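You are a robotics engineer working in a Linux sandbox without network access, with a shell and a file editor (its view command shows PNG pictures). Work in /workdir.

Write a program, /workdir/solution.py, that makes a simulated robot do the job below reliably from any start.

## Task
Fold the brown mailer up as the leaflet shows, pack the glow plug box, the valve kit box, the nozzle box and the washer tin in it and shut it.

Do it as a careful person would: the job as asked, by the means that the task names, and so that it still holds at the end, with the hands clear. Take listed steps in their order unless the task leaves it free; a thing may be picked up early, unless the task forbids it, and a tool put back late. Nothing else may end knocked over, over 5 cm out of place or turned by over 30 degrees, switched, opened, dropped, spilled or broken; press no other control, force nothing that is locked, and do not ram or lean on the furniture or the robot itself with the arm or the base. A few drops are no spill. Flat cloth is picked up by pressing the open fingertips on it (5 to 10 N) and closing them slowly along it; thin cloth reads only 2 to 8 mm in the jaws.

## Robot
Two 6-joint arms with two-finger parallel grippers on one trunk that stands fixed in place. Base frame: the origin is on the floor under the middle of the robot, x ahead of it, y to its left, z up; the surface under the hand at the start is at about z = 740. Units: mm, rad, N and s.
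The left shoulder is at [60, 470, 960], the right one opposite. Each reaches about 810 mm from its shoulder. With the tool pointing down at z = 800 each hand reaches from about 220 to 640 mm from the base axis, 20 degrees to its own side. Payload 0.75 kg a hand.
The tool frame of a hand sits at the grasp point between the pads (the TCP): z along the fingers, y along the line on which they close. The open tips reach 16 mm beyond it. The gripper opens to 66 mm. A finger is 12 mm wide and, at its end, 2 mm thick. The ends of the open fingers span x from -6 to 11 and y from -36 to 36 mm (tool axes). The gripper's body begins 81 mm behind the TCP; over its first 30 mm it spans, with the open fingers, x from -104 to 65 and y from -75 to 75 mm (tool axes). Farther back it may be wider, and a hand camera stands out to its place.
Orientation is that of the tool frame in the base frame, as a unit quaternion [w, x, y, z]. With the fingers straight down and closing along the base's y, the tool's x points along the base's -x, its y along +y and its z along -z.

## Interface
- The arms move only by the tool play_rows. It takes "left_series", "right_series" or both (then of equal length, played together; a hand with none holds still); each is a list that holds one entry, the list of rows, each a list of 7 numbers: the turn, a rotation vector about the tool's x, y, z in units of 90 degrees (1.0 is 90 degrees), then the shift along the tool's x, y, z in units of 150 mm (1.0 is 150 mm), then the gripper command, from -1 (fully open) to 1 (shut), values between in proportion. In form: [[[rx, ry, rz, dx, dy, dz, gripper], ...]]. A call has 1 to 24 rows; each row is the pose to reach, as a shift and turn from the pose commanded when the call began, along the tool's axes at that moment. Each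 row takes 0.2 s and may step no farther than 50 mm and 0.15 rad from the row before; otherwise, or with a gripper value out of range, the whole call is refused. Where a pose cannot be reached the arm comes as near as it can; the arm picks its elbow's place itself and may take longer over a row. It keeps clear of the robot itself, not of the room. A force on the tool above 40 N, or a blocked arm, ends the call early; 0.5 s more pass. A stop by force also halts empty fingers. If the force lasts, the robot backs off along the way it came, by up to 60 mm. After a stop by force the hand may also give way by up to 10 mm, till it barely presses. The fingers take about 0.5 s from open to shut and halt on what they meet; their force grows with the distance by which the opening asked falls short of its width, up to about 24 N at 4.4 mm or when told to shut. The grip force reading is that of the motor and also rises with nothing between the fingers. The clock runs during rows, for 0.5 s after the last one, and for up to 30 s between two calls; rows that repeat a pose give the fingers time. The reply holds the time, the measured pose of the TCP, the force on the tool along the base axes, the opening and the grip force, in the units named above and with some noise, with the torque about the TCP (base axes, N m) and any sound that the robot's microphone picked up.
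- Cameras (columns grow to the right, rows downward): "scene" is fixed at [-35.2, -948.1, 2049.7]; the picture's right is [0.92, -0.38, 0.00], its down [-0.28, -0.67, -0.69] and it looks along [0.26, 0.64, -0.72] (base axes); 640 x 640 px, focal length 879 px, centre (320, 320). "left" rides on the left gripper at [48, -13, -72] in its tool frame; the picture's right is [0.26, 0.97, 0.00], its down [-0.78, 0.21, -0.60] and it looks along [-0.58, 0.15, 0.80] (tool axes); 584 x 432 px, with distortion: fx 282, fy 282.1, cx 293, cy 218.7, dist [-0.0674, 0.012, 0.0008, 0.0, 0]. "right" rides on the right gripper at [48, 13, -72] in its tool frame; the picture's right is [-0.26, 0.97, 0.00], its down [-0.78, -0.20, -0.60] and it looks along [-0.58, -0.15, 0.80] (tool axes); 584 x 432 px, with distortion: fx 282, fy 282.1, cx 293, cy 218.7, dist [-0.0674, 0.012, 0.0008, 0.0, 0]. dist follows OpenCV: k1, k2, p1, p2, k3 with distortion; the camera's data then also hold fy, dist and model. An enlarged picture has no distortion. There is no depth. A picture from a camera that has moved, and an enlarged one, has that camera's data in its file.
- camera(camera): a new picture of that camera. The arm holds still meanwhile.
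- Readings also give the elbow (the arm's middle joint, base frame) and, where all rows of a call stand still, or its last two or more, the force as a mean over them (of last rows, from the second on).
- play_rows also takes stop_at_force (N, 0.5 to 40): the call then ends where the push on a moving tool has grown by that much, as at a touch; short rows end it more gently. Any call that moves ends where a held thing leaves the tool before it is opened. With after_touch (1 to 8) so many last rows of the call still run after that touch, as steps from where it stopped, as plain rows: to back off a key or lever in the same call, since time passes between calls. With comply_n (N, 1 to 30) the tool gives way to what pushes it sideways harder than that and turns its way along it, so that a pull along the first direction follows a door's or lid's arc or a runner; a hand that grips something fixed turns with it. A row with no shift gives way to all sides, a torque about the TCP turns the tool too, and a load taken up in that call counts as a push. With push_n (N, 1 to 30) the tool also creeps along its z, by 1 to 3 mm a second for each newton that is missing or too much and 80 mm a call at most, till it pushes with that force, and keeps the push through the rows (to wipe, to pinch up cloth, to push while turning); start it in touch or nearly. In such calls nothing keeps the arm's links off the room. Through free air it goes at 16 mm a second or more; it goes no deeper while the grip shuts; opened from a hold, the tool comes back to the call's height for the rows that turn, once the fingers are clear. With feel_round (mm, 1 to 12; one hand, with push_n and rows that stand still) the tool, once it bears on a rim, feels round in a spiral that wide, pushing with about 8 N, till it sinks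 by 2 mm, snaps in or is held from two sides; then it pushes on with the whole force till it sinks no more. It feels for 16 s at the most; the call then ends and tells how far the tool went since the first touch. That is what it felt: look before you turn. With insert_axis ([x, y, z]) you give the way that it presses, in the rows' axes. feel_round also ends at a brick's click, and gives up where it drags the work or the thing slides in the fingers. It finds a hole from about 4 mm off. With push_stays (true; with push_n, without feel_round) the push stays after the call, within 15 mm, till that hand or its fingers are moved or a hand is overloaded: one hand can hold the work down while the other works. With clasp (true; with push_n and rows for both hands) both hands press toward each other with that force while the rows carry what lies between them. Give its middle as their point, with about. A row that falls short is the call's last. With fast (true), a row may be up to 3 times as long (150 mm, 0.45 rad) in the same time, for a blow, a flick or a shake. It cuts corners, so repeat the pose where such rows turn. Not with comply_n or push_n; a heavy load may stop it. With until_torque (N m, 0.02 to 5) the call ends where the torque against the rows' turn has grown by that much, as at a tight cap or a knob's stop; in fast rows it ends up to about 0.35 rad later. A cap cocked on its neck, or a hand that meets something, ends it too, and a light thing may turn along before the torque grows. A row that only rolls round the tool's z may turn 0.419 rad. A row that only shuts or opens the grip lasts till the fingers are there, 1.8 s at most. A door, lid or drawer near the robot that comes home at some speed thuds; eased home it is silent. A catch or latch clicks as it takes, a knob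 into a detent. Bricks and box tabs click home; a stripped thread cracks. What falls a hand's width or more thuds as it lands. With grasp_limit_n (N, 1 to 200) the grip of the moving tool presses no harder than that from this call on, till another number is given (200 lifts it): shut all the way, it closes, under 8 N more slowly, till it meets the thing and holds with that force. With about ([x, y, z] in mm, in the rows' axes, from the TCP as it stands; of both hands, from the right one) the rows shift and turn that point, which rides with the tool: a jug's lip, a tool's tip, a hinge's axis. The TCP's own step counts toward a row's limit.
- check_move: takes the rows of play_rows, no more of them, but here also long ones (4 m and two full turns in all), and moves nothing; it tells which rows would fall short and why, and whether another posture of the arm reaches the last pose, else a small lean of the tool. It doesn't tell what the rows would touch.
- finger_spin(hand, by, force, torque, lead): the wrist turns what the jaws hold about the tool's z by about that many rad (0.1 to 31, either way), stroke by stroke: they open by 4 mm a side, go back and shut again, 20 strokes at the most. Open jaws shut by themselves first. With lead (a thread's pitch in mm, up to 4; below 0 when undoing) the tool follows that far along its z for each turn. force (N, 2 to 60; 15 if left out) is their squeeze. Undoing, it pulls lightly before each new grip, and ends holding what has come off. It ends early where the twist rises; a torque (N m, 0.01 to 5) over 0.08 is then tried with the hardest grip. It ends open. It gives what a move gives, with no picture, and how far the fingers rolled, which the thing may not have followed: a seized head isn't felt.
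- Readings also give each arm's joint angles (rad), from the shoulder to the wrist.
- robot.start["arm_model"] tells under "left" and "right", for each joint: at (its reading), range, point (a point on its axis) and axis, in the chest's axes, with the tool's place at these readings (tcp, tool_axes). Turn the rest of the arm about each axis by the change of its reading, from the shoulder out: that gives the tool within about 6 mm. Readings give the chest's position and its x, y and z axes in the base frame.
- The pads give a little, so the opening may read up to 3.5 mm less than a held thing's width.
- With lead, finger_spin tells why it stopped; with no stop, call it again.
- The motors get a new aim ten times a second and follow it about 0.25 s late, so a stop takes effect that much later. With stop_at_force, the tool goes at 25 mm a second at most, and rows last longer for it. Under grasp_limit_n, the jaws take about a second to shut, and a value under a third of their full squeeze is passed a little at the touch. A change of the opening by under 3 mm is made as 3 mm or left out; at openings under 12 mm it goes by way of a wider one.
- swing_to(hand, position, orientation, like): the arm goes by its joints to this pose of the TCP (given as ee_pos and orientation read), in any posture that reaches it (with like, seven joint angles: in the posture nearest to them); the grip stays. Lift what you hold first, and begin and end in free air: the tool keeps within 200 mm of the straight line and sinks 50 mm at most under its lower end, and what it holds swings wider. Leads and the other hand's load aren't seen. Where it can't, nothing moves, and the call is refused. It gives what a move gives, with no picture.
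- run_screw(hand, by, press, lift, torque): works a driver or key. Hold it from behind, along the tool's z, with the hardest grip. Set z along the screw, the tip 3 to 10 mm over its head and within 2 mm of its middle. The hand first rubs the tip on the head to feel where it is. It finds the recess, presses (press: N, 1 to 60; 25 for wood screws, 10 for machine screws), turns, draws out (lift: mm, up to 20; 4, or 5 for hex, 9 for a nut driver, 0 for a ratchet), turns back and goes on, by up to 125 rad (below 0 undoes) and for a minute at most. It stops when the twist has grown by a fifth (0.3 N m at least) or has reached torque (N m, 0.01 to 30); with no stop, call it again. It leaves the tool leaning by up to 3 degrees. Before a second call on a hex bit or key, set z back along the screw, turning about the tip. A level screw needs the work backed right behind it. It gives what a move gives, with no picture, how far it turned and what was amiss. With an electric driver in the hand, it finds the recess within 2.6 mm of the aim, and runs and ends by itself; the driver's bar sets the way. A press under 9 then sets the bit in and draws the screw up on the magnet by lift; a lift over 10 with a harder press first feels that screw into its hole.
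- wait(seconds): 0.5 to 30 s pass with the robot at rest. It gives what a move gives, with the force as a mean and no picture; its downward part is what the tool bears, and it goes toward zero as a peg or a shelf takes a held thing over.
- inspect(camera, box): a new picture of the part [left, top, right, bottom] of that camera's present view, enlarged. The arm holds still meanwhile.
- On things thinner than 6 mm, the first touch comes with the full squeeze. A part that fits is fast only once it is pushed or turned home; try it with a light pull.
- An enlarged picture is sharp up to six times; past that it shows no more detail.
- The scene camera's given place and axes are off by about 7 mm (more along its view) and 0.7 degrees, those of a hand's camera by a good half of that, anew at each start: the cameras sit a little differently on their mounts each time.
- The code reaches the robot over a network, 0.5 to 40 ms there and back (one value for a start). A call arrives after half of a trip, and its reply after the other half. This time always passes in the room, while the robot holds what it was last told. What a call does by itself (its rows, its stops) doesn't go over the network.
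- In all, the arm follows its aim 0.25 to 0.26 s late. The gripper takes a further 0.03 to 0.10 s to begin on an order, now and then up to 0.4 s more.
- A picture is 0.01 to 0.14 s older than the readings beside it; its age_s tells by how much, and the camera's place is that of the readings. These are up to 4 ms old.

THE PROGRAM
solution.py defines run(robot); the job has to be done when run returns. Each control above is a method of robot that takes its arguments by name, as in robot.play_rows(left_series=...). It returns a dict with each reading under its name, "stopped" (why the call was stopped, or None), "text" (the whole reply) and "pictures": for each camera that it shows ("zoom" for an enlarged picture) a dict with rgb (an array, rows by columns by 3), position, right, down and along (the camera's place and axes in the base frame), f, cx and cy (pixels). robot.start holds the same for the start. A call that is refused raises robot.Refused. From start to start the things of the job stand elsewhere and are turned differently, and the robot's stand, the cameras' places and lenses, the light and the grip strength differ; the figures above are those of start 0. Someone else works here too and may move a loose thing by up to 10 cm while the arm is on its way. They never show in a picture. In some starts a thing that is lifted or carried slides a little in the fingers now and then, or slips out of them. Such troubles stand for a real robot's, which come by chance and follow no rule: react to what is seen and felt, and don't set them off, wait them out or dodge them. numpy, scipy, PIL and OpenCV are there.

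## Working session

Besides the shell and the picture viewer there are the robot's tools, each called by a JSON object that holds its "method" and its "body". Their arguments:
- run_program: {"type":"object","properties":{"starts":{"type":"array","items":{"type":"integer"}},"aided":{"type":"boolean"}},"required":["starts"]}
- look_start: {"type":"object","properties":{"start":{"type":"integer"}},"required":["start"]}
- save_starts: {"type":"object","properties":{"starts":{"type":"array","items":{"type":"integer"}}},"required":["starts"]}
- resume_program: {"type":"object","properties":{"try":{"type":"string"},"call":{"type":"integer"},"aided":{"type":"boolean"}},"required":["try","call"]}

Start 0 reads:
clock: 0.0
left_ee_pos: [328.3, 131.3, 1032.0]
left_orientation: [-0.007, 0.002, 1.0, 0.009]
left_wrist_force: [-0.7, -0.6, 1.0]
left_torque: [0.0, -0.03, -0.01]
left_opening: 65.9
left_finger_force: 0.1
left_joint angles: [0.901, 0.267, 0.0, 1.309, 0.002, 1.588, 0.897]
left_elbow: [145.1, 363.0, 1234.0]
right_ee_pos: [382.8, -163.1, 975.3]
right_orientation: [-0.008, -0.003, 1.0, -0.008]
right_wrist_force: [0.3, -1.0, -0.1]
right_torque: [-0.01, 0.04, 0.01]
right_opening: 65.9
right_finger_force: 0.0
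right_joint angles: [0.761, 0.332, 0.0, 1.405, 0.0, 1.429, 0.754]
right_elbow: [171.9, -363.8, 1224.0]
chest position: [0.0, -0.1, 960.0]
chest axes: [[1.0, 0.0, 0.0], [0.0, 1.0, 0.0], [0.0, 0.0, 1.0]]
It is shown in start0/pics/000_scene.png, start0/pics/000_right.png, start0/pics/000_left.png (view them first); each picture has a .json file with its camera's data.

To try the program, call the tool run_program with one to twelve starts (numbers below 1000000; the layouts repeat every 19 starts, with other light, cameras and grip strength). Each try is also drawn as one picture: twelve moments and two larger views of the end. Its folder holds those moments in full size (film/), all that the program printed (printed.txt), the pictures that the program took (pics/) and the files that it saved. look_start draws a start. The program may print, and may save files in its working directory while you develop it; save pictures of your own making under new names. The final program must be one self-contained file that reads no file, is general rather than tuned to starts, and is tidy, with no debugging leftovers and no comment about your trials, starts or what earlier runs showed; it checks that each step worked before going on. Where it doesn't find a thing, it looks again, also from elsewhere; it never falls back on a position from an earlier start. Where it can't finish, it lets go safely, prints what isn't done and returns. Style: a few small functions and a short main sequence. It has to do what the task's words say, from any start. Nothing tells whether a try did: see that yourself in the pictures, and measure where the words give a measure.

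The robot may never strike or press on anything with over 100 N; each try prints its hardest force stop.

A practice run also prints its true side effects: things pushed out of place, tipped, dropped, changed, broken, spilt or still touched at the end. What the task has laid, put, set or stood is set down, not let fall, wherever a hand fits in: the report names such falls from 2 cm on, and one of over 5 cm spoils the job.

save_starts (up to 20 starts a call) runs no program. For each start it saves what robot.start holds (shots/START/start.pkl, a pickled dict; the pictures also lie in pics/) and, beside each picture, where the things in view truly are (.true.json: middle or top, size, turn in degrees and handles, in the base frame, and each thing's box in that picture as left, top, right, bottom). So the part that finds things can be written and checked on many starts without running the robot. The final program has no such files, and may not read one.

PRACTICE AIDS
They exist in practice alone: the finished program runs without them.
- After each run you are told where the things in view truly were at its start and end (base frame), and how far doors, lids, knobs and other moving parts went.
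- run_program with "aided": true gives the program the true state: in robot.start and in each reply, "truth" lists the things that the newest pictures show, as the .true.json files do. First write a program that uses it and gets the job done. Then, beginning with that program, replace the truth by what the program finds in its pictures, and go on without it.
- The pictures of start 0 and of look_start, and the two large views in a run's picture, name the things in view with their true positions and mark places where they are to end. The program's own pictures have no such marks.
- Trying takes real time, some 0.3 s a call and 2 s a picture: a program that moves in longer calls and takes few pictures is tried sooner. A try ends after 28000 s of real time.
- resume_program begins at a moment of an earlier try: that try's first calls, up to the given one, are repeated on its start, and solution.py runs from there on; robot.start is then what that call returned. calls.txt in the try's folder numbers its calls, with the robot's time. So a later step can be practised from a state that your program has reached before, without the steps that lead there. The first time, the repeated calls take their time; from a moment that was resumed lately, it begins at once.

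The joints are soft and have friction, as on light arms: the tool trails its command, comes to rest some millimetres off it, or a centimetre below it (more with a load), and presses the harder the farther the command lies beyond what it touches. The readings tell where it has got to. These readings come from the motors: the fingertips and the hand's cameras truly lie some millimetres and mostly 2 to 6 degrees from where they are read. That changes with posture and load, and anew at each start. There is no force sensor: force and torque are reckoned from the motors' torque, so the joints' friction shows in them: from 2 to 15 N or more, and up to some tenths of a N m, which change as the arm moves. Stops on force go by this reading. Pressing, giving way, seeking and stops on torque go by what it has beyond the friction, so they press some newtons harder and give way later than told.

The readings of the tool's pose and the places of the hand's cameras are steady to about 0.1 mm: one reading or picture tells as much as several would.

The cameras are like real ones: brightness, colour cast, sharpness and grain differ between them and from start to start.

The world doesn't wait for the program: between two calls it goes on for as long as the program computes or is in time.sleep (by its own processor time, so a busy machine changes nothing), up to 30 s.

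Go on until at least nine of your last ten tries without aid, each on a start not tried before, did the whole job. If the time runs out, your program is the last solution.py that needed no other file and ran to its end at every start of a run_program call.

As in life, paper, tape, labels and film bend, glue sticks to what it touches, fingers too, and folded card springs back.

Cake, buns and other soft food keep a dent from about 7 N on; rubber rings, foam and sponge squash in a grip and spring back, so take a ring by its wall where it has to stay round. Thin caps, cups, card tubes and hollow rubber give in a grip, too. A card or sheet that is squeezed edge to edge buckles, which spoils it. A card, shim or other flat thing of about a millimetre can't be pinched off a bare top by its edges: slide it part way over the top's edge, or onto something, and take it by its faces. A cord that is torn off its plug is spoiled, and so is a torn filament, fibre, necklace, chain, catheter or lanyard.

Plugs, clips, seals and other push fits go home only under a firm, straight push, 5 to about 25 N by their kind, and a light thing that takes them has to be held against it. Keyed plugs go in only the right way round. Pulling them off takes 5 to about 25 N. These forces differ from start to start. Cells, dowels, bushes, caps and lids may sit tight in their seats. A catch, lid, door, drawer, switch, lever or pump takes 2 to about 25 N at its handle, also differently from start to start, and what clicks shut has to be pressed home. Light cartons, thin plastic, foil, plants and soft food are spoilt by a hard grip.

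```bash
cd /workdir; ls -laR . | head -50; cat start0/pics/*.json; nproc; free -g; python3 -c "import numpy, scipy, cv2, PIL; print(numpy.__version__, scipy.__version__, cv2.__version__, PIL.__version__)"; python3 --version
```

```text
.:
total 16
drwxr-xr-x  4 agent agent 4096 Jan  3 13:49 .
drwxr-xr-x 22 root  root  4096 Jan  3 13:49 ..
drwxr-xr-x  2 agent agent 4096 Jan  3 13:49 pics
drwxr-xr-x  3 agent agent 4096 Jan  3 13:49 start0

./pics:
total 8
drwxr-xr-x 2 agent agent 4096 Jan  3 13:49 .
drwxr-xr-x 4 agent agent 4096 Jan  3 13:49 ..

./start0:
total 12
drwxr-xr-x 3 agent agent 4096 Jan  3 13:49 .
drwxr-xr-x 4 agent agent 4096 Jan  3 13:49 ..
drwxr-xr-x 2 agent agent 4096 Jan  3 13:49 pics

./start0/pics:
total 1308
drwxr-xr-x 2 agent agent   4096 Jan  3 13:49 .
drwxr-xr-x 3 agent agent   4096 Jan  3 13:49 ..
-rw-r--r-- 1 agent agent    269 Jan  1  1970 000_left.json
-rw-r--r-- 1 agent agent 328356 Jan  1  1970 000_left.png
-rw-r--r-- 1 agent agent    272 Jan  1  1970 000_right.json
-rw-r--r-- 1 agent agent 401759 Jan  1  1970 000_right.png
-rw-r--r-- 1 agent agent    195 Jan  1  1970 000_scene.json
-rw-r--r-- 1 agent agent 581394 Jan  1  1970 000_scene.png
{"position": [281.9, 117.5, 1105.1], "right": [-0.2529, 0.9672, 0.021], "down": [0.7847, 0.1924, 0.5893], "along": [0.5659, 0.1655, -0.8077], "f": 282.0, "cx": 293.0, "cy": 218.7, "fy": 282.1, "dist": [-0.0674, 0.012, 0.0008, 0.0, 0], "model": "radial", "age_s": 0.087}{"position": [334.7, -149.6, 1048.7], "right": [0.2499, 0.9681, -0.0192], "down": [0.7861, -0.1912, 0.5878], "along": [0.5653, -0.162, -0.8088], "f": 282.0, "cx": 293.0, "cy": 218.7, "fy": 282.1, "dist": [-0.0674, 0.012, 0.0008, 0.0, 0], "model": "radial", "age_s": 0.082}{"position": [-35.2, -948.1, 2049.7], "right": [0.9242, -0.382, 0.0], "down":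 [-0.2764, -0.6686, -0.6904], "along": [0.2637, 0.638, -0.7235], "f": 879.2, "cx": 320.0, "cy": 320.0, "age_s": 0.088}2
               total        used        free      shared  buff/cache   available
Mem:               3           0           3           0           0           3
Swap:              0           0           0
2.3.5 1.16.1 4.12.0 12.3.0
Python 3.13.15
```

View /workdir/start0/pics/000_scene.png

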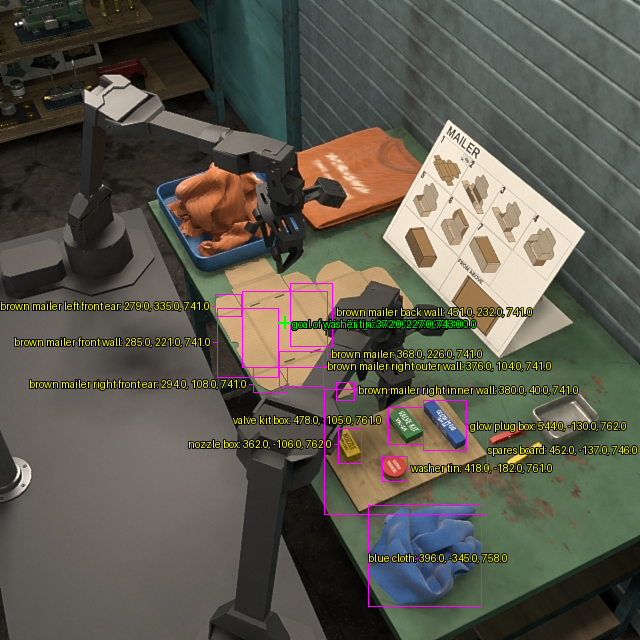

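View /workdir/start0/pics/000_right.png

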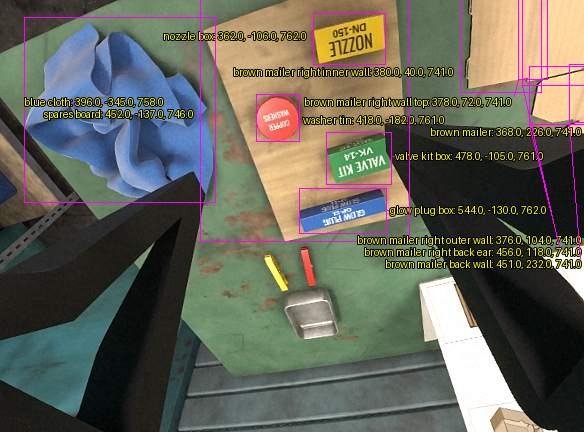

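View /workdir/start0/pics/000_left.png

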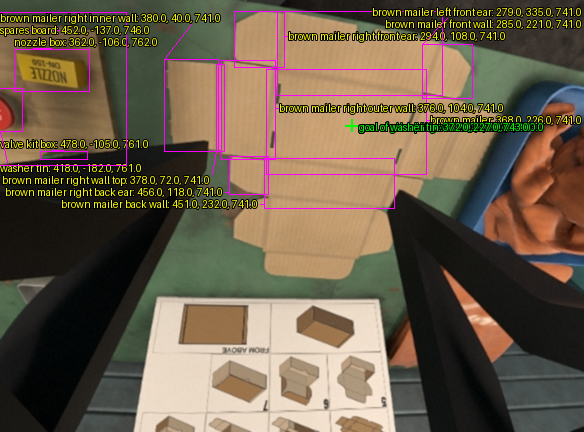

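{"method": "save_starts", "body": {"starts": [0,1,2,3,4,5,6,7,8,9,10,11,12,13,14,15,16,17,18]}}

```text
shots/0: start.pkl, pics/000_scene.true.json, pics/000_right.true.json, pics/000_left.true.json
shots/1: start.pkl, pics/000_scene.true.json, pics/000_right.true.json, pics/000_left.true.json
shots/2: start.pkl, pics/000_scene.true.json, pics/000_right.true.json, pics/000_left.true.json
shots/3: start.pkl, pics/000_scene.true.json, pics/000_right.true.json, pics/000_left.true.json
shots/4: start.pkl, pics/000_scene.true.json, pics/000_right.true.json, pics/000_left.true.json
shots/5: start.pkl, pics/000_scene.true.json, pics/000_right.true.json, pics/000_left.true.json
shots/6: start.pkl, pics/000_scene.true.json, pics/000_right.true.json, pics/000_left.true.json
shots/7: start.pkl, pics/000_scene.true.json, pics/000_right.true.json, pics/000_left.true.json
shots/8: start.pkl, pics/000_scene.true.json, pics/000_right.true.json, pics/000_left.true.json
shots/9: start.pkl, pics/000_scene.true.json, pics/000_right.true.json, pics/000_left.true.json
shots/10: start.pkl, pics/000_scene.true.json, pics/000_right.true.json, pics/000_left.true.json
shots/11: start.pkl, pics/000_scene.true.json, pics/000_right.true.json, pics/000_left.true.json
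shots/12: start.pkl, pics/000_scene.true.json, pics/000_right.true.json, pics/000_left.true.json
shots/13: start.pkl, pics/000_scene.true.json, pics/000_right.true.json, pics/000_left.true.json
shots/14: start.pkl, pics/000_scene.true.json, pics/000_right.true.json, pics/000_left.true.json
shots/15: start.pkl, pics/000_scene.true.json, pics/000_right.true.json, pics/000_left.true.json
shots/16: start.pkl, pics/000_scene.true.json, pics/000_right.true.json, pics/000_left.true.json
shots/17: start.pkl, pics/000_scene.true.json, pics/000_right.true.json, pics/000_left.true.json
shots/18: start.pkl, pics/000_scene.true.json, pics/000_right.true.json, pics/000_left.true.json
```

```bash
cd /workdir; ls shots/0 shots/0/pics; cat shots/0/pics/000_scene.true.json; echo; cat shots/0/pics/000_left.true.json; echo; python3 -c "
import pickle
d=pickle.load(open('shots/0/start.pkl','rb'))
for k,v in d.items():
    if k=='pictures':
        for kk,vv in v.items(): print(kk,{a:(b if a!='rgb' else b.shape) for a,b in vv.items()})
    else: print(k,':',v)
"
```

```text
shots/0:
pics
start.pkl

shots/0/pics:
000_left.json
000_left.png
000_left.true.json
000_right.json
000_right.png
000_right.true.json
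000_scene.json
000_scene.png
000_scene.true.json
{"time_s": 0.0, "things": [{"name": "brown mailer", "centre": [368.0, 226.0, 741.0], "size": [186.0, 108.0, 3.0], "yaw": -86.0, "tilt": 0, "foot_top_z": [740.0, 743.0], "box": [242, 291, 327, 367]}, {"name": "glow plug box", "centre": [544.0, -130.0, 762.0], "size": [104.0, 22.0, 20.0], "yaw": -83.0, "tilt": 0, "foot_top_z": [752.0, 772.0], "box": [423, 400, 466, 450]}, {"name": "brown mailer inside", "top": [372.0, 227.0, 743.0], "size": [142.0, 81.0], "yaw": -86.0}, {"name": "valve kit box", "centre": [478.0, -105.0, 761.0], "size": [62.0, 36.0, 18.0], "yaw": -83.0, "tilt": 0, "foot_top_z": [752.0, 770.0], "box": [388, 407, 423, 444]}, {"name": "nozzle box", "centre": [362.0, -106.0, 762.0], "size": [58.0, 26.0, 20.0], "yaw": -89.0, "tilt": 0, "foot_top_z": [752.0, 772.0], "box": [338, 428, 361, 463]}, {"name": "washer tin", "centre": [418.0, -182.0, 761.0], "size": [43.0, 43.0, 18.0], "yaw": -86.0, "tilt": 0, "foot_top_z": [752.0, 770.0], "box": [382, 456, 407, 481]}, {"name": "spares board", "centre": [452.0, -137.0, 746.0], "size": [170.0, 260.0, 12.0], "yaw": -86.0, "tilt": 0, "foot_top_z": [740.0, 752.0], "box": [324, 389, 487, 514]}, {"name": "blue cloth", "centre": [396.0, -345.0, 758.0], "corners": [[305.0, -364.0, 742.0], [381.0, -428.0, 765.0], [513.0, -305.0, 751.0], [369.0, -260.0, 755.0]], "top_z": 798.0, "own_corners": [[513.0, -305.0, 751.0], [476.0, -386.0, 741.0], [299.0, -335.0, 741.0], [396.0, -254.0, 748.0]], "lies_open": 0.26, "box": [368, 505, 481, 606]}, {"name": "brown mailer right front ear", "centre": [294.0, 108.0, 741.0], "handles": [[299.0, 90.0, 741.0]], "moves": "turns", "axis": [-1.0, -0.07, 0.0], "pivot": [290.0, 131.0, 741.0], "now": -0.0, "shut_open": [90.0, 0.0], "box": [253, 367, 287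, 392]}, {"name": "brown mailer right outer wall", "centre": [376.0, 104.0, 741.0], "moves": "turns", "axis": [-1.0, -0.07, 0.0], "pivot": [374.0, 133.0, 741.0], "now": -0.0, "shut_open": [90.0, 0.0], "box": [279, 351, 323, 386]}, {"name": "brown mailer right wall top", "centre": [378.0, 72.0, 741.0], "moves": "turns", "axis": [-1.0, -0.07, 0.0], "pivot": [377.0, 75.0, 741.0], "now": 0.0, "shut_open": [90.0, 0.0]}, {"name": "brown mailer front wall", "centre": [285.0, 221.0, 741.0], "moves": "turns", "axis": [-0.07, 1.0, 0.0], "pivot": [314.0, 223.0, 741.0], "now": 0.0, "shut_open": [90.0, 0.0], "box": [217, 308, 278, 377]}, {"name": "brown mailer right inner wall", "centre": [380.0, 40.0, 741.0], "handles": [[381.0, 20.0, 741.0]], "moves": "turns", "axis": [-1.0, -0.07, 0.0], "pivot": [378.0, 69.0, 741.0], "now": 0.0, "shut_open": [90.0, 0.0], "box": [336, 382, 354, 400]}, {"name": "brown mailer right back ear", "centre": [456.0, 118.0, 741.0], "handles": [[454.0, 100.0, 741.0]], "moves": "turns", "axis": [-1.0, -0.07, 0.0], "pivot": [457.0, 142.0, 741.0], "now": 0.0, "shut_open": [90.0, 0.0]}, {"name": "brown mailer back wall", "centre": [451.0, 232.0, 741.0], "moves": "turns", "axis": [0.07, -1.0, 0.0], "pivot": [421.0, 230.0, 741.0], "now": -0.0, "shut_open": [90.0, 0.0], "box": [290, 283, 332, 346]}, {"name": "brown mailer left front ear", "centre": [279.0, 335.0, 741.0], "handles": [[281.0, 353.0, 741.0]], "moves": "turns", "axis": [1.0, 0.07, 0.0], "pivot": [278.0, 311.0, 741.0], "now": -0.0, "shut_open": [90.0, 0.0], "box": [215, 294, 241, 316]}]}
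{"time_s": 0.0, "things": [{"name": "brown mailer", "centre": [368.0, 226.0, 741.0], "size": [186.0, 108.0, 3.0], "yaw": -86.0, "tilt": 0, "foot_top_z": [740.0, 743.0], "box": [266, 69, 426, 174]}, {"name": "glow plug box", "centre": [544.0, -130.0, 762.0], "size": [104.0, 22.0, 20.0], "yaw": -83.0, "tilt": 0, "foot_top_z": [752.0, 772.0]}, {"name": "brown mailer inside", "top": [372.0, 227.0, 743.0], "size": [142.0, 81.0], "yaw": -86.0}, {"name": "valve kit box", "centre": [478.0, -105.0, 761.0], "size": [62.0, 36.0, 18.0], "yaw": -83.0, "tilt": 0, "foot_top_z": [752.0, 770.0], "box": [40, 151, 87, 159]}, {"name": "nozzle box", "centre": [362.0, -106.0, 762.0], "size": [58.0, 26.0, 20.0], "yaw": -89.0, "tilt": 0, "foot_top_z": [752.0, 772.0], "box": [14, 49, 89, 91]}, {"name": "washer tin", "centre": [418.0, -182.0, 761.0], "size": [43.0, 43.0, 18.0], "yaw": -86.0, "tilt": 0, "foot_top_z": [752.0, 770.0], "box": [-7, 88, 22, 131]}, {"name": "spares board", "centre": [452.0, -137.0, 746.0], "size": [170.0, 260.0, 12.0], "yaw": -86.0, "tilt": 0, "foot_top_z": [740.0, 752.0], "box": [-8, 12, 126, 165]}, {"name": "blue cloth", "centre": [396.0, -345.0, 758.0], "corners": [[305.0, -364.0, 742.0], [381.0, -428.0, 765.0], [513.0, -305.0, 751.0], [369.0, -260.0, 755.0]], "top_z": 798.0, "own_corners": [[513.0, -305.0, 751.0], [476.0, -386.0, 741.0], [299.0, -335.0, 741.0], [396.0, -254.0, 748.0]], "lies_open": 0.26}, {"name": "brown mailer right front ear", "centre": [294.0, 108.0, 741.0], "handles": [[299.0, 90.0, 741.0]], "moves": "turns", "axis": [-1.0, -0.07, 0.0], "pivot": [290.0, 131.0, 741.0], "now": -0.0, "shut_open": [90.0, 0.0], "box": [234, 11, 284, 67]}, {"name": "brown mailer right outer wall", "centre": [376.0, 104.0, 741.0], "moves": "turns", "axis": [-1.0, -0.07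, 0.0], "pivot": [374.0, 133.0, 741.0], "now": -0.0, "shut_open": [90.0, 0.0], "box": [221, 60, 275, 159]}, {"name": "brown mailer right wall top", "centre": [378.0, 72.0, 741.0], "moves": "turns", "axis": [-1.0, -0.07, 0.0], "pivot": [377.0, 75.0, 741.0], "now": 0.0, "shut_open": [90.0, 0.0], "box": [216, 64, 224, 151]}, {"name": "brown mailer front wall", "centre": [285.0, 221.0, 741.0], "moves": "turns", "axis": [-0.07, 1.0, 0.0], "pivot": [314.0, 223.0, 741.0], "now": 0.0, "shut_open": [90.0, 0.0], "box": [277, 11, 442, 95]}, {"name": "brown mailer right inner wall", "centre": [380.0, 40.0, 741.0], "handles": [[381.0, 20.0, 741.0]], "moves": "turns", "axis": [-1.0, -0.07, 0.0], "pivot": [378.0, 69.0, 741.0], "now": 0.0, "shut_open": [90.0, 0.0], "box": [164, 59, 218, 151]}, {"name": "brown mailer right back ear", "centre": [456.0, 118.0, 741.0], "handles": [[454.0, 100.0, 741.0]], "moves": "turns", "axis": [-1.0, -0.07, 0.0], "pivot": [457.0, 142.0, 741.0], "now": 0.0, "shut_open": [90.0, 0.0], "box": [229, 156, 268, 194]}, {"name": "brown mailer back wall", "centre": [451.0, 232.0, 741.0], "moves": "turns", "axis": [0.07, -1.0, 0.0], "pivot": [421.0, 230.0, 741.0], "now": -0.0, "shut_open": [90.0, 0.0], "box": [264, 158, 394, 208]}, {"name": "brown mailer left front ear", "centre": [279.0, 335.0, 741.0], "handles": [[281.0, 353.0, 741.0]], "moves": "turns", "axis": [1.0, 0.07, 0.0], "pivot": [278.0, 311.0, 741.0], "now": -0.0, "shut_open": [90.0, 0.0], "box": [422, 44, 472, 98]}]}
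stopped : None
text : clock: 0.0
left_ee_pos: [328.3, 131.3, 1032.0]
left_orientation: [-0.007, 0.002, 1.0, 0.009]
left_wrist_force: [-0.7, -0.6, 1.0]
left_torque: [0.0, -0.03, -0.01]
left_opening: 65.9
left_finger_force: 0.1
left_joint angles: [0.901, 0.267, 0.0, 1.309, 0.002, 1.588, 0.897]
left_elbow: [145.1, 363.0, 1234.0]
right_ee_pos: [382.8, -163.1, 975.3]
right_orientation: [-0.008, -0.003, 1.0, -0.008]
right_wrist_force: [0.3, -1.0, -0.1]
right_torque: [-0.01, 0.04, 0.01]
right_opening: 65.9
right_finger_force: 0.0
right_joint angles: [0.761, 0.332, 0.0, 1.405, 0.0, 1.429, 0.754]
right_elbow: [171.9, -363.8, 1224.0]
chest position: [0.0, -0.1, 960.0]
chest axes: [[1.0, 0.0, 0.0], [0.0, 1.0, 0.0], [0.0, 0.0, 1.0]]
clock : 0.0
left_ee_pos : [328.3, 131.3, 1032.0]
left_orientation : [-0.007, 0.002, 1.0, 0.009]
left_wrist_force : [-0.7, -0.6, 1.0]
left_torque : [0.0, -0.03, -0.01]
left_opening : 65.9
left_finger_force : 0.1
left_joint angles : [0.901, 0.267, 0.0, 1.309, 0.002, 1.588, 0.897]
left_elbow : [145.1, 363.0, 1234.0]
right_ee_pos : [382.8, -163.1, 975.3]
right_orientation : [-0.008, -0.003, 1.0, -0.008]
right_wrist_force : [0.3, -1.0, -0.1]
right_torque : [-0.01, 0.04, 0.01]
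right_opening : 65.9
right_finger_force : 0.0
right_joint angles : [0.761, 0.332, 0.0, 1.405, 0.0, 1.429, 0.754]
right_elbow : [171.9, -363.8, 1224.0]
chest position : [0.0, -0.1, 960.0]
chest axes : [[1.0, 0.0, 0.0], [0.0, 1.0, 0.0], [0.0, 0.0, 1.0]]
scene {'position': array([ -35.2, -948.1, 2049.7]), 'right': array([ 0.9242, -0.382 ,  0.    ]), 'down': array([-0.2764, -0.6686, -0.6904]), 'along': array([ 0.2637,  0.638 , -0.7235]), 'f': 879.2, 'cx': 320.0, 'cy': 320.0, 'age_s': 0.088, 'rgb': (640, 640, 3)}
right {'position': array([ 334.7, -149.6, 1048.7]), 'right': array([ 0.2499,  0.9681, -0.0192]), 'down': array([ 0.7861, -0.1912,  0.5878]), 'along': array([ 0.5653, -0.162 , -0.8088]), 'f': 282.0, 'cx': 293.0, 'cy': 218.7, 'fy': 282.1, 'dist': array([-0.0674,  0.012 ,  0.0008,  0.    ,  0.    ]), 'model': 'radial', 'age_s': 0.082, 'rgb': (432, 584, 3)}
left {'position': array([ 281.9,  117.5, 1105.1]), 'right': array([-0.2529,  0.9672,  0.021 ]), 'down': array([0.7847, 0.1924, 0.5893]), 'along': array([ 0.5659,  0.1655, -0.8077]), 'f': 282.0, 'cx': 293.0, 'cy': 218.7, 'fy': 282.1, 'dist': array([-0.0674,  0.012 ,  0.0008,  0.    ,  0.    ]), 'model': 'radial', 'age_s': 0.087, 'rgb': (432, 584, 3)}
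arm_model : {'left': {'at': [0.90042, 0.26791, 0.00017, 1.30952, 0.00122, 1.58773, 0.8964], 'range': [[-3.05433, 3.05433], [-1.81514, 1.22173], [0.0, 0.0], [0.03491, 3.10669], [-3.05433, 3.05433], [-1.8326, 2.19911], [-3.05433, 3.05433]], 'point': [[60.0, 470.0, -48.1], [60.0, 470.0, 0.0], [60.0, 470.0, 0.0], [145.0, 362.8, 273.5], [269.3, 206.1, 272.2], [331.4, 127.7, 271.6], [329.8, 129.6, 166.9]], 'axis': [[0.0, 0.0, -1.0], [0.7836, 0.6213, 0.0], [0.0, 0.0, 0.0], [0.7836, 0.6213, 0.0], [-0.6213, 0.7836, 0.0065], [0.7836, 0.6213, -0.0012], [0.0154, -0.0176, 0.9997]], 'slides': [False, False, False, False, False, False, False], 'tcp': [328.4, 131.2, 71.9], 'tool_axes': [[-0.9999, 0.0031, 0.0147], [0.0033, 0.9998, 0.0175], [-0.0146, 0.0176, -0.9997]]}, 'right': {'at': [0.76027, 0.33161, 0.0, 1.40429, -0.0007, 1.42925, 0.75363], 'range': [[-3.05433, 3.05433], [-1.81514, 1.22173], [0.0, 0.0], [0.03491, 3.10669], [-3.05433, 3.05433], [-1.8326, 2.19911], [-3.05433, 3.05433]], 'point': [[60.0, -470.0, -48.0], [60.0, -470.0, 0.0], [60.0, -470.0, 0.0], [171.6, -363.9, 264.3], [314.5, -227.9, 231.4], [386.0, -160.0, 215.0], [384.3, -161.7, 110.3]], 'axis': [[0.0, 0.0, 1.0], [-0.6892, 0.7246, 0.0], [0.0, 0.0, 0.0], [-0.6892, 0.7246, 0.0], [0.7148, 0.6798, -0.1643], [-0.6892, 0.7245, -0.0006], [-0.0165, -0.0166, -0.9997]], 'slides': [False, False, False, False, False, False, False], 'tcp': [382.8, -163.3, 15.3], 'tool_axes': [[-0.9999, -0.0059, 0.0159], [-0.0062, 0.9998, -0.0165], [-0.0158, -0.0166, -0.9997]]}}
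```

```bash
cd /workdir; python3 -c "
import json,glob
for s in range(19):
    T={}
    for c in ['scene','left','right']:
        for t in json.load(open(f'shots/{s}/pics/000_{c}.true.json'))['things']:
            T.setdefault(t['name'],t)
    print('---',s)
    for n,t in T.items():
        if 'pivot' in t: continue
        print('  ',n,t.get('centre',t.get('top')),t.get('size'),t.get('yaw'))
    print('   parts:',[n.replace('brown mailer ','') for n,t in T.items() if 'pivot' in t])
"
python3 -c "
import cv2,numpy as np
ims=[cv2.imread(f'/workdir/shots/{s}/pics/000_scene.png') for s in range(19)]
ims.append(ims[0]*0)
for k in range(0,20,4):
    g=np.vstack([np.hstack(ims[k:k+2]),np.hstack(ims[k+2:k+4])])
    cv2.imwrite(f'/workdir/pics/scenes{k//4}.png',g)
"
```

```text
--- 0
   brown mailer [368.0, 226.0, 741.0] [186.0, 108.0, 3.0] -86.0
   glow plug box [544.0, -130.0, 762.0] [104.0, 22.0, 20.0] -83.0
   brown mailer inside [372.0, 227.0, 743.0] [142.0, 81.0] -86.0
   valve kit box [478.0, -105.0, 761.0] [62.0, 36.0, 18.0] -83.0
   nozzle box [362.0, -106.0, 762.0] [58.0, 26.0, 20.0] -89.0
   washer tin [418.0, -182.0, 761.0] [43.0, 43.0, 18.0] -86.0
   spares board [452.0, -137.0, 746.0] [170.0, 260.0, 12.0] -86.0
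   blue cloth [396.0, -345.0, 758.0] None None
   parts: ['right front ear', 'right outer wall', 'right wall top', 'front wall', 'right inner wall', 'right back ear', 'back wall', 'left front ear']
--- 1
   brown mailer [397.0, 155.0, 741.0] [186.0, 108.0, 3.0] -64.0
   glow plug box [515.0, -230.0, 762.0] [104.0, 22.0, 20.0] -93.0
   brown mailer inside [400.0, 157.0, 743.0] [142.0, 81.0] -64.0
   valve kit box [454.0, -193.0, 761.0] [62.0, 36.0, 18.0] -93.0
   nozzle box [340.0, -173.0, 762.0] [58.0, 26.0, 20.0] -99.0
   washer tin [381.0, -258.0, 761.0] [43.0, 43.0, 18.0] -96.0
   spares board [423.0, -220.0, 746.0] [170.0, 260.0, 12.0] -96.0
   blue cloth [363.0, -409.0, 758.0] None None
   parts: ['front wall', 'right front ear', 'right outer wall', 'right inner wall', 'left front ear', 'right wall top', 'back wall', 'left outer wall']
--- 2
   brown mailer [438.0, 228.0, 741.0] [186.0, 108.0, 3.0] -67.0
   glow plug box [564.0, -96.0, 762.0] [104.0, 22.0, 20.0] -81.0
   brown mailer inside [441.0, 229.0, 743.0] [142.0, 81.0] -67.0
   valve kit box [497.0, -73.0, 761.0] [62.0, 36.0, 18.0] -81.0
   nozzle box [381.0, -78.0, 762.0] [58.0, 26.0, 20.0] -87.0
   washer tin [440.0, -152.0, 761.0] [43.0, 43.0, 18.0] -84.0
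   spares board [473.0, -106.0, 746.0] [170.0, 260.0, 12.0] -84.0
   parts: ['front wall', 'left front ear', 'right front ear', 'left outer wall', 'right outer wall', 'back wall', 'left wall top', 'right wall top', 'right inner wall']
--- 3
   brown mailer [403.0, 209.0, 741.0] [186.0, 108.0, 3.0] -68.0
   glow plug box [603.0, -98.0, 762.0] [104.0, 22.0, 20.0] -75.0
   brown mailer inside [407.0, 211.0, 743.0] [142.0, 81.0] -68.0
   valve kit box [534.0, -82.0, 761.0] [62.0, 36.0, 18.0] -75.0
   nozzle box [419.0, -99.0, 762.0] [58.0, 26.0, 20.0] -81.0
   washer tin [485.0, -167.0, 761.0] [43.0, 43.0, 18.0] -78.0
   spares board [513.0, -118.0, 746.0] [170.0, 260.0, 12.0] -78.0
   parts: ['front wall', 'right front ear', 'right inner wall', 'right wall top', 'right outer wall', 'left front ear', 'left outer wall', 'back wall', 'right back ear']
--- 4
   brown mailer [379.0, 329.0, 741.0] [186.0, 108.0, 3.0] -66.0
   glow plug box [573.0, -12.0, 762.0] [104.0, 22.0, 20.0] -74.0
   brown mailer inside [382.0, 330.0, 743.0] [142.0, 81.0] -66.0
   valve kit box [504.0, 3.0, 761.0] [62.0, 36.0, 18.0] -74.0
   nozzle box [389.0, -14.0, 762.0] [58.0, 26.0, 20.0] -80.0
   washer tin [455.0, -81.0, 761.0] [43.0, 43.0, 18.0] -77.0
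   spares board [483.0, -32.0, 746.0] [170.0, 260.0, 12.0] -77.0
   parts: ['back wall', 'left back ear', 'lid', 'left lid wing', 'left outer wall', 'left wall top', 'right back ear', 'left inner wall', 'front wall']
--- 5
   brown mailer [372.0, 10.0, 741.0] [186.0, 108.0, 3.0] -89.0
   glow plug box [288.0, -296.0, 762.0] [104.0, 22.0, 20.0] 87.0
   brown mailer inside [376.0, 10.0, 743.0] [142.0, 81.0] -89.0
   valve kit box [348.0, -333.0, 761.0] [62.0, 36.0, 18.0] 87.0
   nozzle box [462.0, -354.0, 762.0] [58.0, 26.0, 20.0] 81.0
   washer tin [422.0, -269.0, 761.0] [43.0, 43.0, 18.0] 84.0
   spares board [379.0, -306.0, 746.0] [170.0, 260.0, 12.0] 84.0
   blue cloth [291.0, -491.0, 758.0] None None
   parts: ['front wall', 'right front ear', 'right outer wall', 'left front ear', 'right wall top', 'left outer wall', 'back wall', 'right inner wall']
--- 6
   brown mailer [377.0, 210.0, 741.0] [186.0, 108.0, 3.0] -71.0
   glow plug box [333.0, -144.0, 762.0] [104.0, 22.0, 20.0] 107.0
   brown mailer inside [381.0, 211.0, 743.0] [142.0, 81.0] -71.0
   valve kit box [402.0, -158.0, 761.0] [62.0, 36.0, 18.0] 107.0
   nozzle box [516.0, -138.0, 762.0] [58.0, 26.0, 20.0] 101.0
   washer tin [449.0, -72.0, 761.0] [43.0, 43.0, 18.0] 104.0
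   spares board [422.0, -122.0, 746.0] [170.0, 260.0, 12.0] 104.0
   blue cloth [396.0, -353.0, 758.0] None None
   parts: ['front wall', 'right inner wall', 'back wall', 'left outer wall', 'left front ear', 'right outer wall', 'right wall top', 'right front ear']
--- 7
   brown mailer [441.0, 225.0, 741.0] [186.0, 108.0, 3.0] -52.0
   glow plug box [612.0, -115.0, 762.0] [104.0, 22.0, 20.0] -76.0
   brown mailer inside [444.0, 227.0, 743.0] [142.0, 81.0] -52.0
   valve kit box [543.0, -98.0, 761.0] [62.0, 36.0, 18.0] -76.0
   nozzle box [428.0, -113.0, 762.0] [58.0, 26.0, 20.0] -82.0
   washer tin [492.0, -181.0, 761.0] [43.0, 43.0, 18.0] -79.0
   blue cloth [500.0, -338.0, 758.0] None None
   parts: ['front wall', 'right front ear', 'right outer wall', 'left front ear', 'right wall top', 'left outer wall', 'back wall', 'right inner wall', 'right back ear']
--- 8
   brown mailer [360.0, 241.0, 741.0] [186.0, 108.0, 3.0] -67.0
   glow plug box [539.0, -111.0, 762.0] [104.0, 22.0, 20.0] -75.0
   brown mailer inside [364.0, 242.0, 743.0] [142.0, 81.0] -67.0
   valve kit box [471.0, -94.0, 761.0] [62.0, 36.0, 18.0] -75.0
   nozzle box [355.0, -110.0, 762.0] [58.0, 26.0, 20.0] -81.0
   washer tin [420.0, -178.0, 761.0] [43.0, 43.0, 18.0] -78.0
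   spares board [449.0, -129.0, 746.0] [170.0, 260.0, 12.0] -78.0
   blue cloth [428.0, -324.0, 758.0] None None
   parts: ['front wall', 'back wall', 'right outer wall', 'right front ear', 'right back ear', 'left outer wall', 'right wall top', 'left front ear']
--- 9
   brown mailer [388.0, 231.0, 741.0] [186.0, 108.0, 3.0] -92.0
   glow plug box [576.0, -107.0, 762.0] [104.0, 22.0, 20.0] -83.0
   brown mailer inside [392.0, 231.0, 743.0] [142.0, 81.0] -92.0
   valve kit box [510.0, -81.0, 761.0] [62.0, 36.0, 18.0] -83.0
   nozzle box [394.0, -82.0, 762.0] [58.0, 26.0, 20.0] -89.0
   washer tin [449.0, -158.0, 761.0] [43.0, 43.0, 18.0] -86.0
   parts: ['front wall', 'right front ear', 'right outer wall', 'right wall top', 'right inner wall', 'left front ear', 'back wall', 'right back ear', 'left outer wall', 'left wall top']
--- 10
   brown mailer [378.0, 193.0, 741.0] [186.0, 108.0, 3.0] -81.0
   glow plug box [518.0, -132.0, 762.0] [104.0, 22.0, 20.0] -80.0
   brown mailer inside [382.0, 193.0, 743.0] [142.0, 81.0] -81.0
   valve kit box [451.0, -110.0, 761.0] [62.0, 36.0, 18.0] -80.0
   nozzle box [335.0, -118.0, 762.0] [58.0, 26.0, 20.0] -86.0
   washer tin [395.0, -190.0, 761.0] [43.0, 43.0, 18.0] -83.0
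   spares board [427.0, -144.0, 746.0] [170.0, 260.0, 12.0] -83.0
   parts: ['right front ear', 'right outer wall', 'front wall', 'right wall top', 'right inner wall', 'right back ear', 'back wall', 'left front ear', 'left outer wall']
--- 11
   brown mailer [353.0, 149.0, 741.0] [186.0, 108.0, 3.0] -78.0
   glow plug box [563.0, -163.0, 762.0] [104.0, 22.0, 20.0] -78.0
   brown mailer inside [357.0, 150.0, 743.0] [142.0, 81.0] -78.0
   valve kit box [495.0, -143.0, 761.0] [62.0, 36.0, 18.0] -78.0
   nozzle box [379.0, -152.0, 762.0] [58.0, 26.0, 20.0] -84.0
   washer tin [441.0, -224.0, 761.0] [43.0, 43.0, 18.0] -81.0
   spares board [472.0, -177.0, 746.0] [170.0, 260.0, 12.0] -81.0
   blue cloth [428.0, -404.0, 758.0] None None
   parts: ['front wall', 'right outer wall', 'right front ear', 'back wall', 'right wall top', 'right inner wall', 'right back ear', 'left front ear']
--- 12
   brown mailer [481.0, 341.0, 741.0] [186.0, 108.0, 3.0] -149.0
   glow plug box [539.0, -47.0, 762.0] [104.0, 22.0, 20.0] -95.0
   brown mailer inside [483.0, 338.0, 743.0] [142.0, 81.0] -149.0
   valve kit box [480.0, -9.0, 761.0] [62.0, 36.0, 18.0] -95.0
   nozzle box [366.0, 15.0, 762.0] [58.0, 26.0, 20.0] -101.0
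   washer tin [404.0, -71.0, 761.0] [43.0, 43.0, 18.0] -98.0
   spares board [448.0, -35.0, 746.0] [170.0, 260.0, 12.0] -98.0
   blue cloth [381.0, -291.0, 758.0] None None
   parts: ['right wall top', 'right outer wall', 'right inner wall', 'right front ear', 'right back ear', 'right lid wing', 'front wall', 'back wall']
--- 13
   brown mailer [302.0, 328.0, 741.0] [186.0, 108.0, 3.0] -80.0
   glow plug box [524.0, -11.0, 762.0] [104.0, 22.0, 20.0] -74.0
   brown mailer inside [306.0, 329.0, 743.0] [142.0, 81.0] -80.0
   valve kit box [454.0, 4.0, 761.0] [62.0, 36.0, 18.0] -74.0
   nozzle box [340.0, -16.0, 762.0] [58.0, 26.0, 20.0] -80.0
   washer tin [407.0, -82.0, 761.0] [43.0, 43.0, 18.0] -77.0
   spares board [434.0, -32.0, 746.0] [170.0, 260.0, 12.0] -77.0
   parts: ['back wall', 'lid', 'left back ear', 'left lid wing', 'right back ear', 'right lid wing', 'tuck flap', 'left outer wall', 'right outer wall']
--- 14
   brown mailer [388.0, 127.0, 741.0] [186.0, 108.0, 3.0] -76.0
   glow plug box [536.0, -216.0, 762.0] [104.0, 22.0, 20.0] -86.0
   brown mailer inside [392.0, 128.0, 743.0] [142.0, 81.0] -76.0
   valve kit box [471.0, -187.0, 761.0] [62.0, 36.0, 18.0] -86.0
   nozzle box [355.0, -182.0, 762.0] [58.0, 26.0, 20.0] -92.0
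   washer tin [407.0, -261.0, 761.0] [43.0, 43.0, 18.0] -89.0
   spares board [444.0, -218.0, 746.0] [170.0, 260.0, 12.0] -89.0
   parts: ['front wall', 'right front ear', 'left front ear', 'right outer wall', 'back wall', 'left outer wall', 'right wall top', 'right inner wall', 'left wall top']
--- 15
   brown mailer [375.0, 359.0, 741.0] [186.0, 108.0, 3.0] -67.0
   glow plug box [571.0, 43.0, 762.0] [104.0, 22.0, 20.0] -77.0
   brown mailer inside [379.0, 360.0, 743.0] [142.0, 81.0] -67.0
   valve kit box [502.0, 61.0, 761.0] [62.0, 36.0, 18.0] -77.0
   nozzle box [387.0, 49.0, 762.0] [58.0, 26.0, 20.0] -83.0
   washer tin [450.0, -21.0, 761.0] [43.0, 43.0, 18.0] -80.0
   parts: ['back wall', 'left back ear', 'lid', 'left lid wing', 'left outer wall', 'left wall top', 'right back ear', 'front wall', 'left inner wall', 'right lid wing']
--- 16
   brown mailer [375.0, 136.0, 741.0] [186.0, 108.0, 3.0] -88.0
   glow plug box [531.0, -235.0, 762.0] [104.0, 22.0, 20.0] -81.0
   brown mailer inside [379.0, 136.0, 743.0] [142.0, 81.0] -88.0
   valve kit box [465.0, -211.0, 761.0] [62.0, 36.0, 18.0] -81.0
   nozzle box [348.0, -215.0, 762.0] [58.0, 26.0, 20.0] -87.0
   washer tin [406.0, -289.0, 761.0] [43.0, 43.0, 18.0] -84.0
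   spares board [440.0, -244.0, 746.0] [170.0, 260.0, 12.0] -84.0
   blue cloth [380.0, -432.0, 758.0] None None
   red peg [630.0, -276.0, 746.0] [72.0, 10.0, 16.0] 0.0
   yellow peg [634.0, -326.0, 746.0] [72.0, 10.0, 16.0] 9.0
   parts: ['right inner wall', 'right wall top', 'right outer wall', 'right front ear', 'front wall', 'right back ear']
--- 17
   brown mailer [371.0, 315.0, 741.0] [186.0, 108.0, 3.0] -77.0
   glow plug box [539.0, -18.0, 762.0] [104.0, 22.0, 20.0] -86.0
   brown mailer inside [375.0, 316.0, 743.0] [142.0, 81.0] -77.0
   valve kit box [475.0, 11.0, 761.0] [62.0, 36.0, 18.0] -86.0
   nozzle box [359.0, 18.0, 762.0] [58.0, 26.0, 20.0] -92.0
   washer tin [410.0, -62.0, 761.0] [43.0, 43.0, 18.0] -89.0
   parts: ['front wall', 'back wall', 'right outer wall', 'right front ear', 'left outer wall', 'right back ear', 'right wall top', 'left front ear', 'left back ear', 'left wall top']
--- 18
   brown mailer [372.0, 259.0, 741.0] [186.0, 108.0, 3.0] -74.0
   glow plug box [544.0, -84.0, 762.0] [104.0, 22.0, 20.0] -84.0
   brown mailer inside [376.0, 260.0, 743.0] [142.0, 81.0] -74.0
   valve kit box [479.0, -58.0, 761.0] [62.0, 36.0, 18.0] -84.0
   nozzle box [363.0, -56.0, 762.0] [58.0, 26.0, 20.0] -90.0
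   washer tin [417.0, -133.0, 761.0] [43.0, 43.0, 18.0] -87.0
   spares board [453.0, -89.0, 746.0] [170.0, 260.0, 12.0] -87.0
   parts: ['left lid wing', 'left back ear', 'lid', 'back wall', 'tuck flap', 'left outer wall', 'left wall top', 'left inner wall', 'right lid wing']
```

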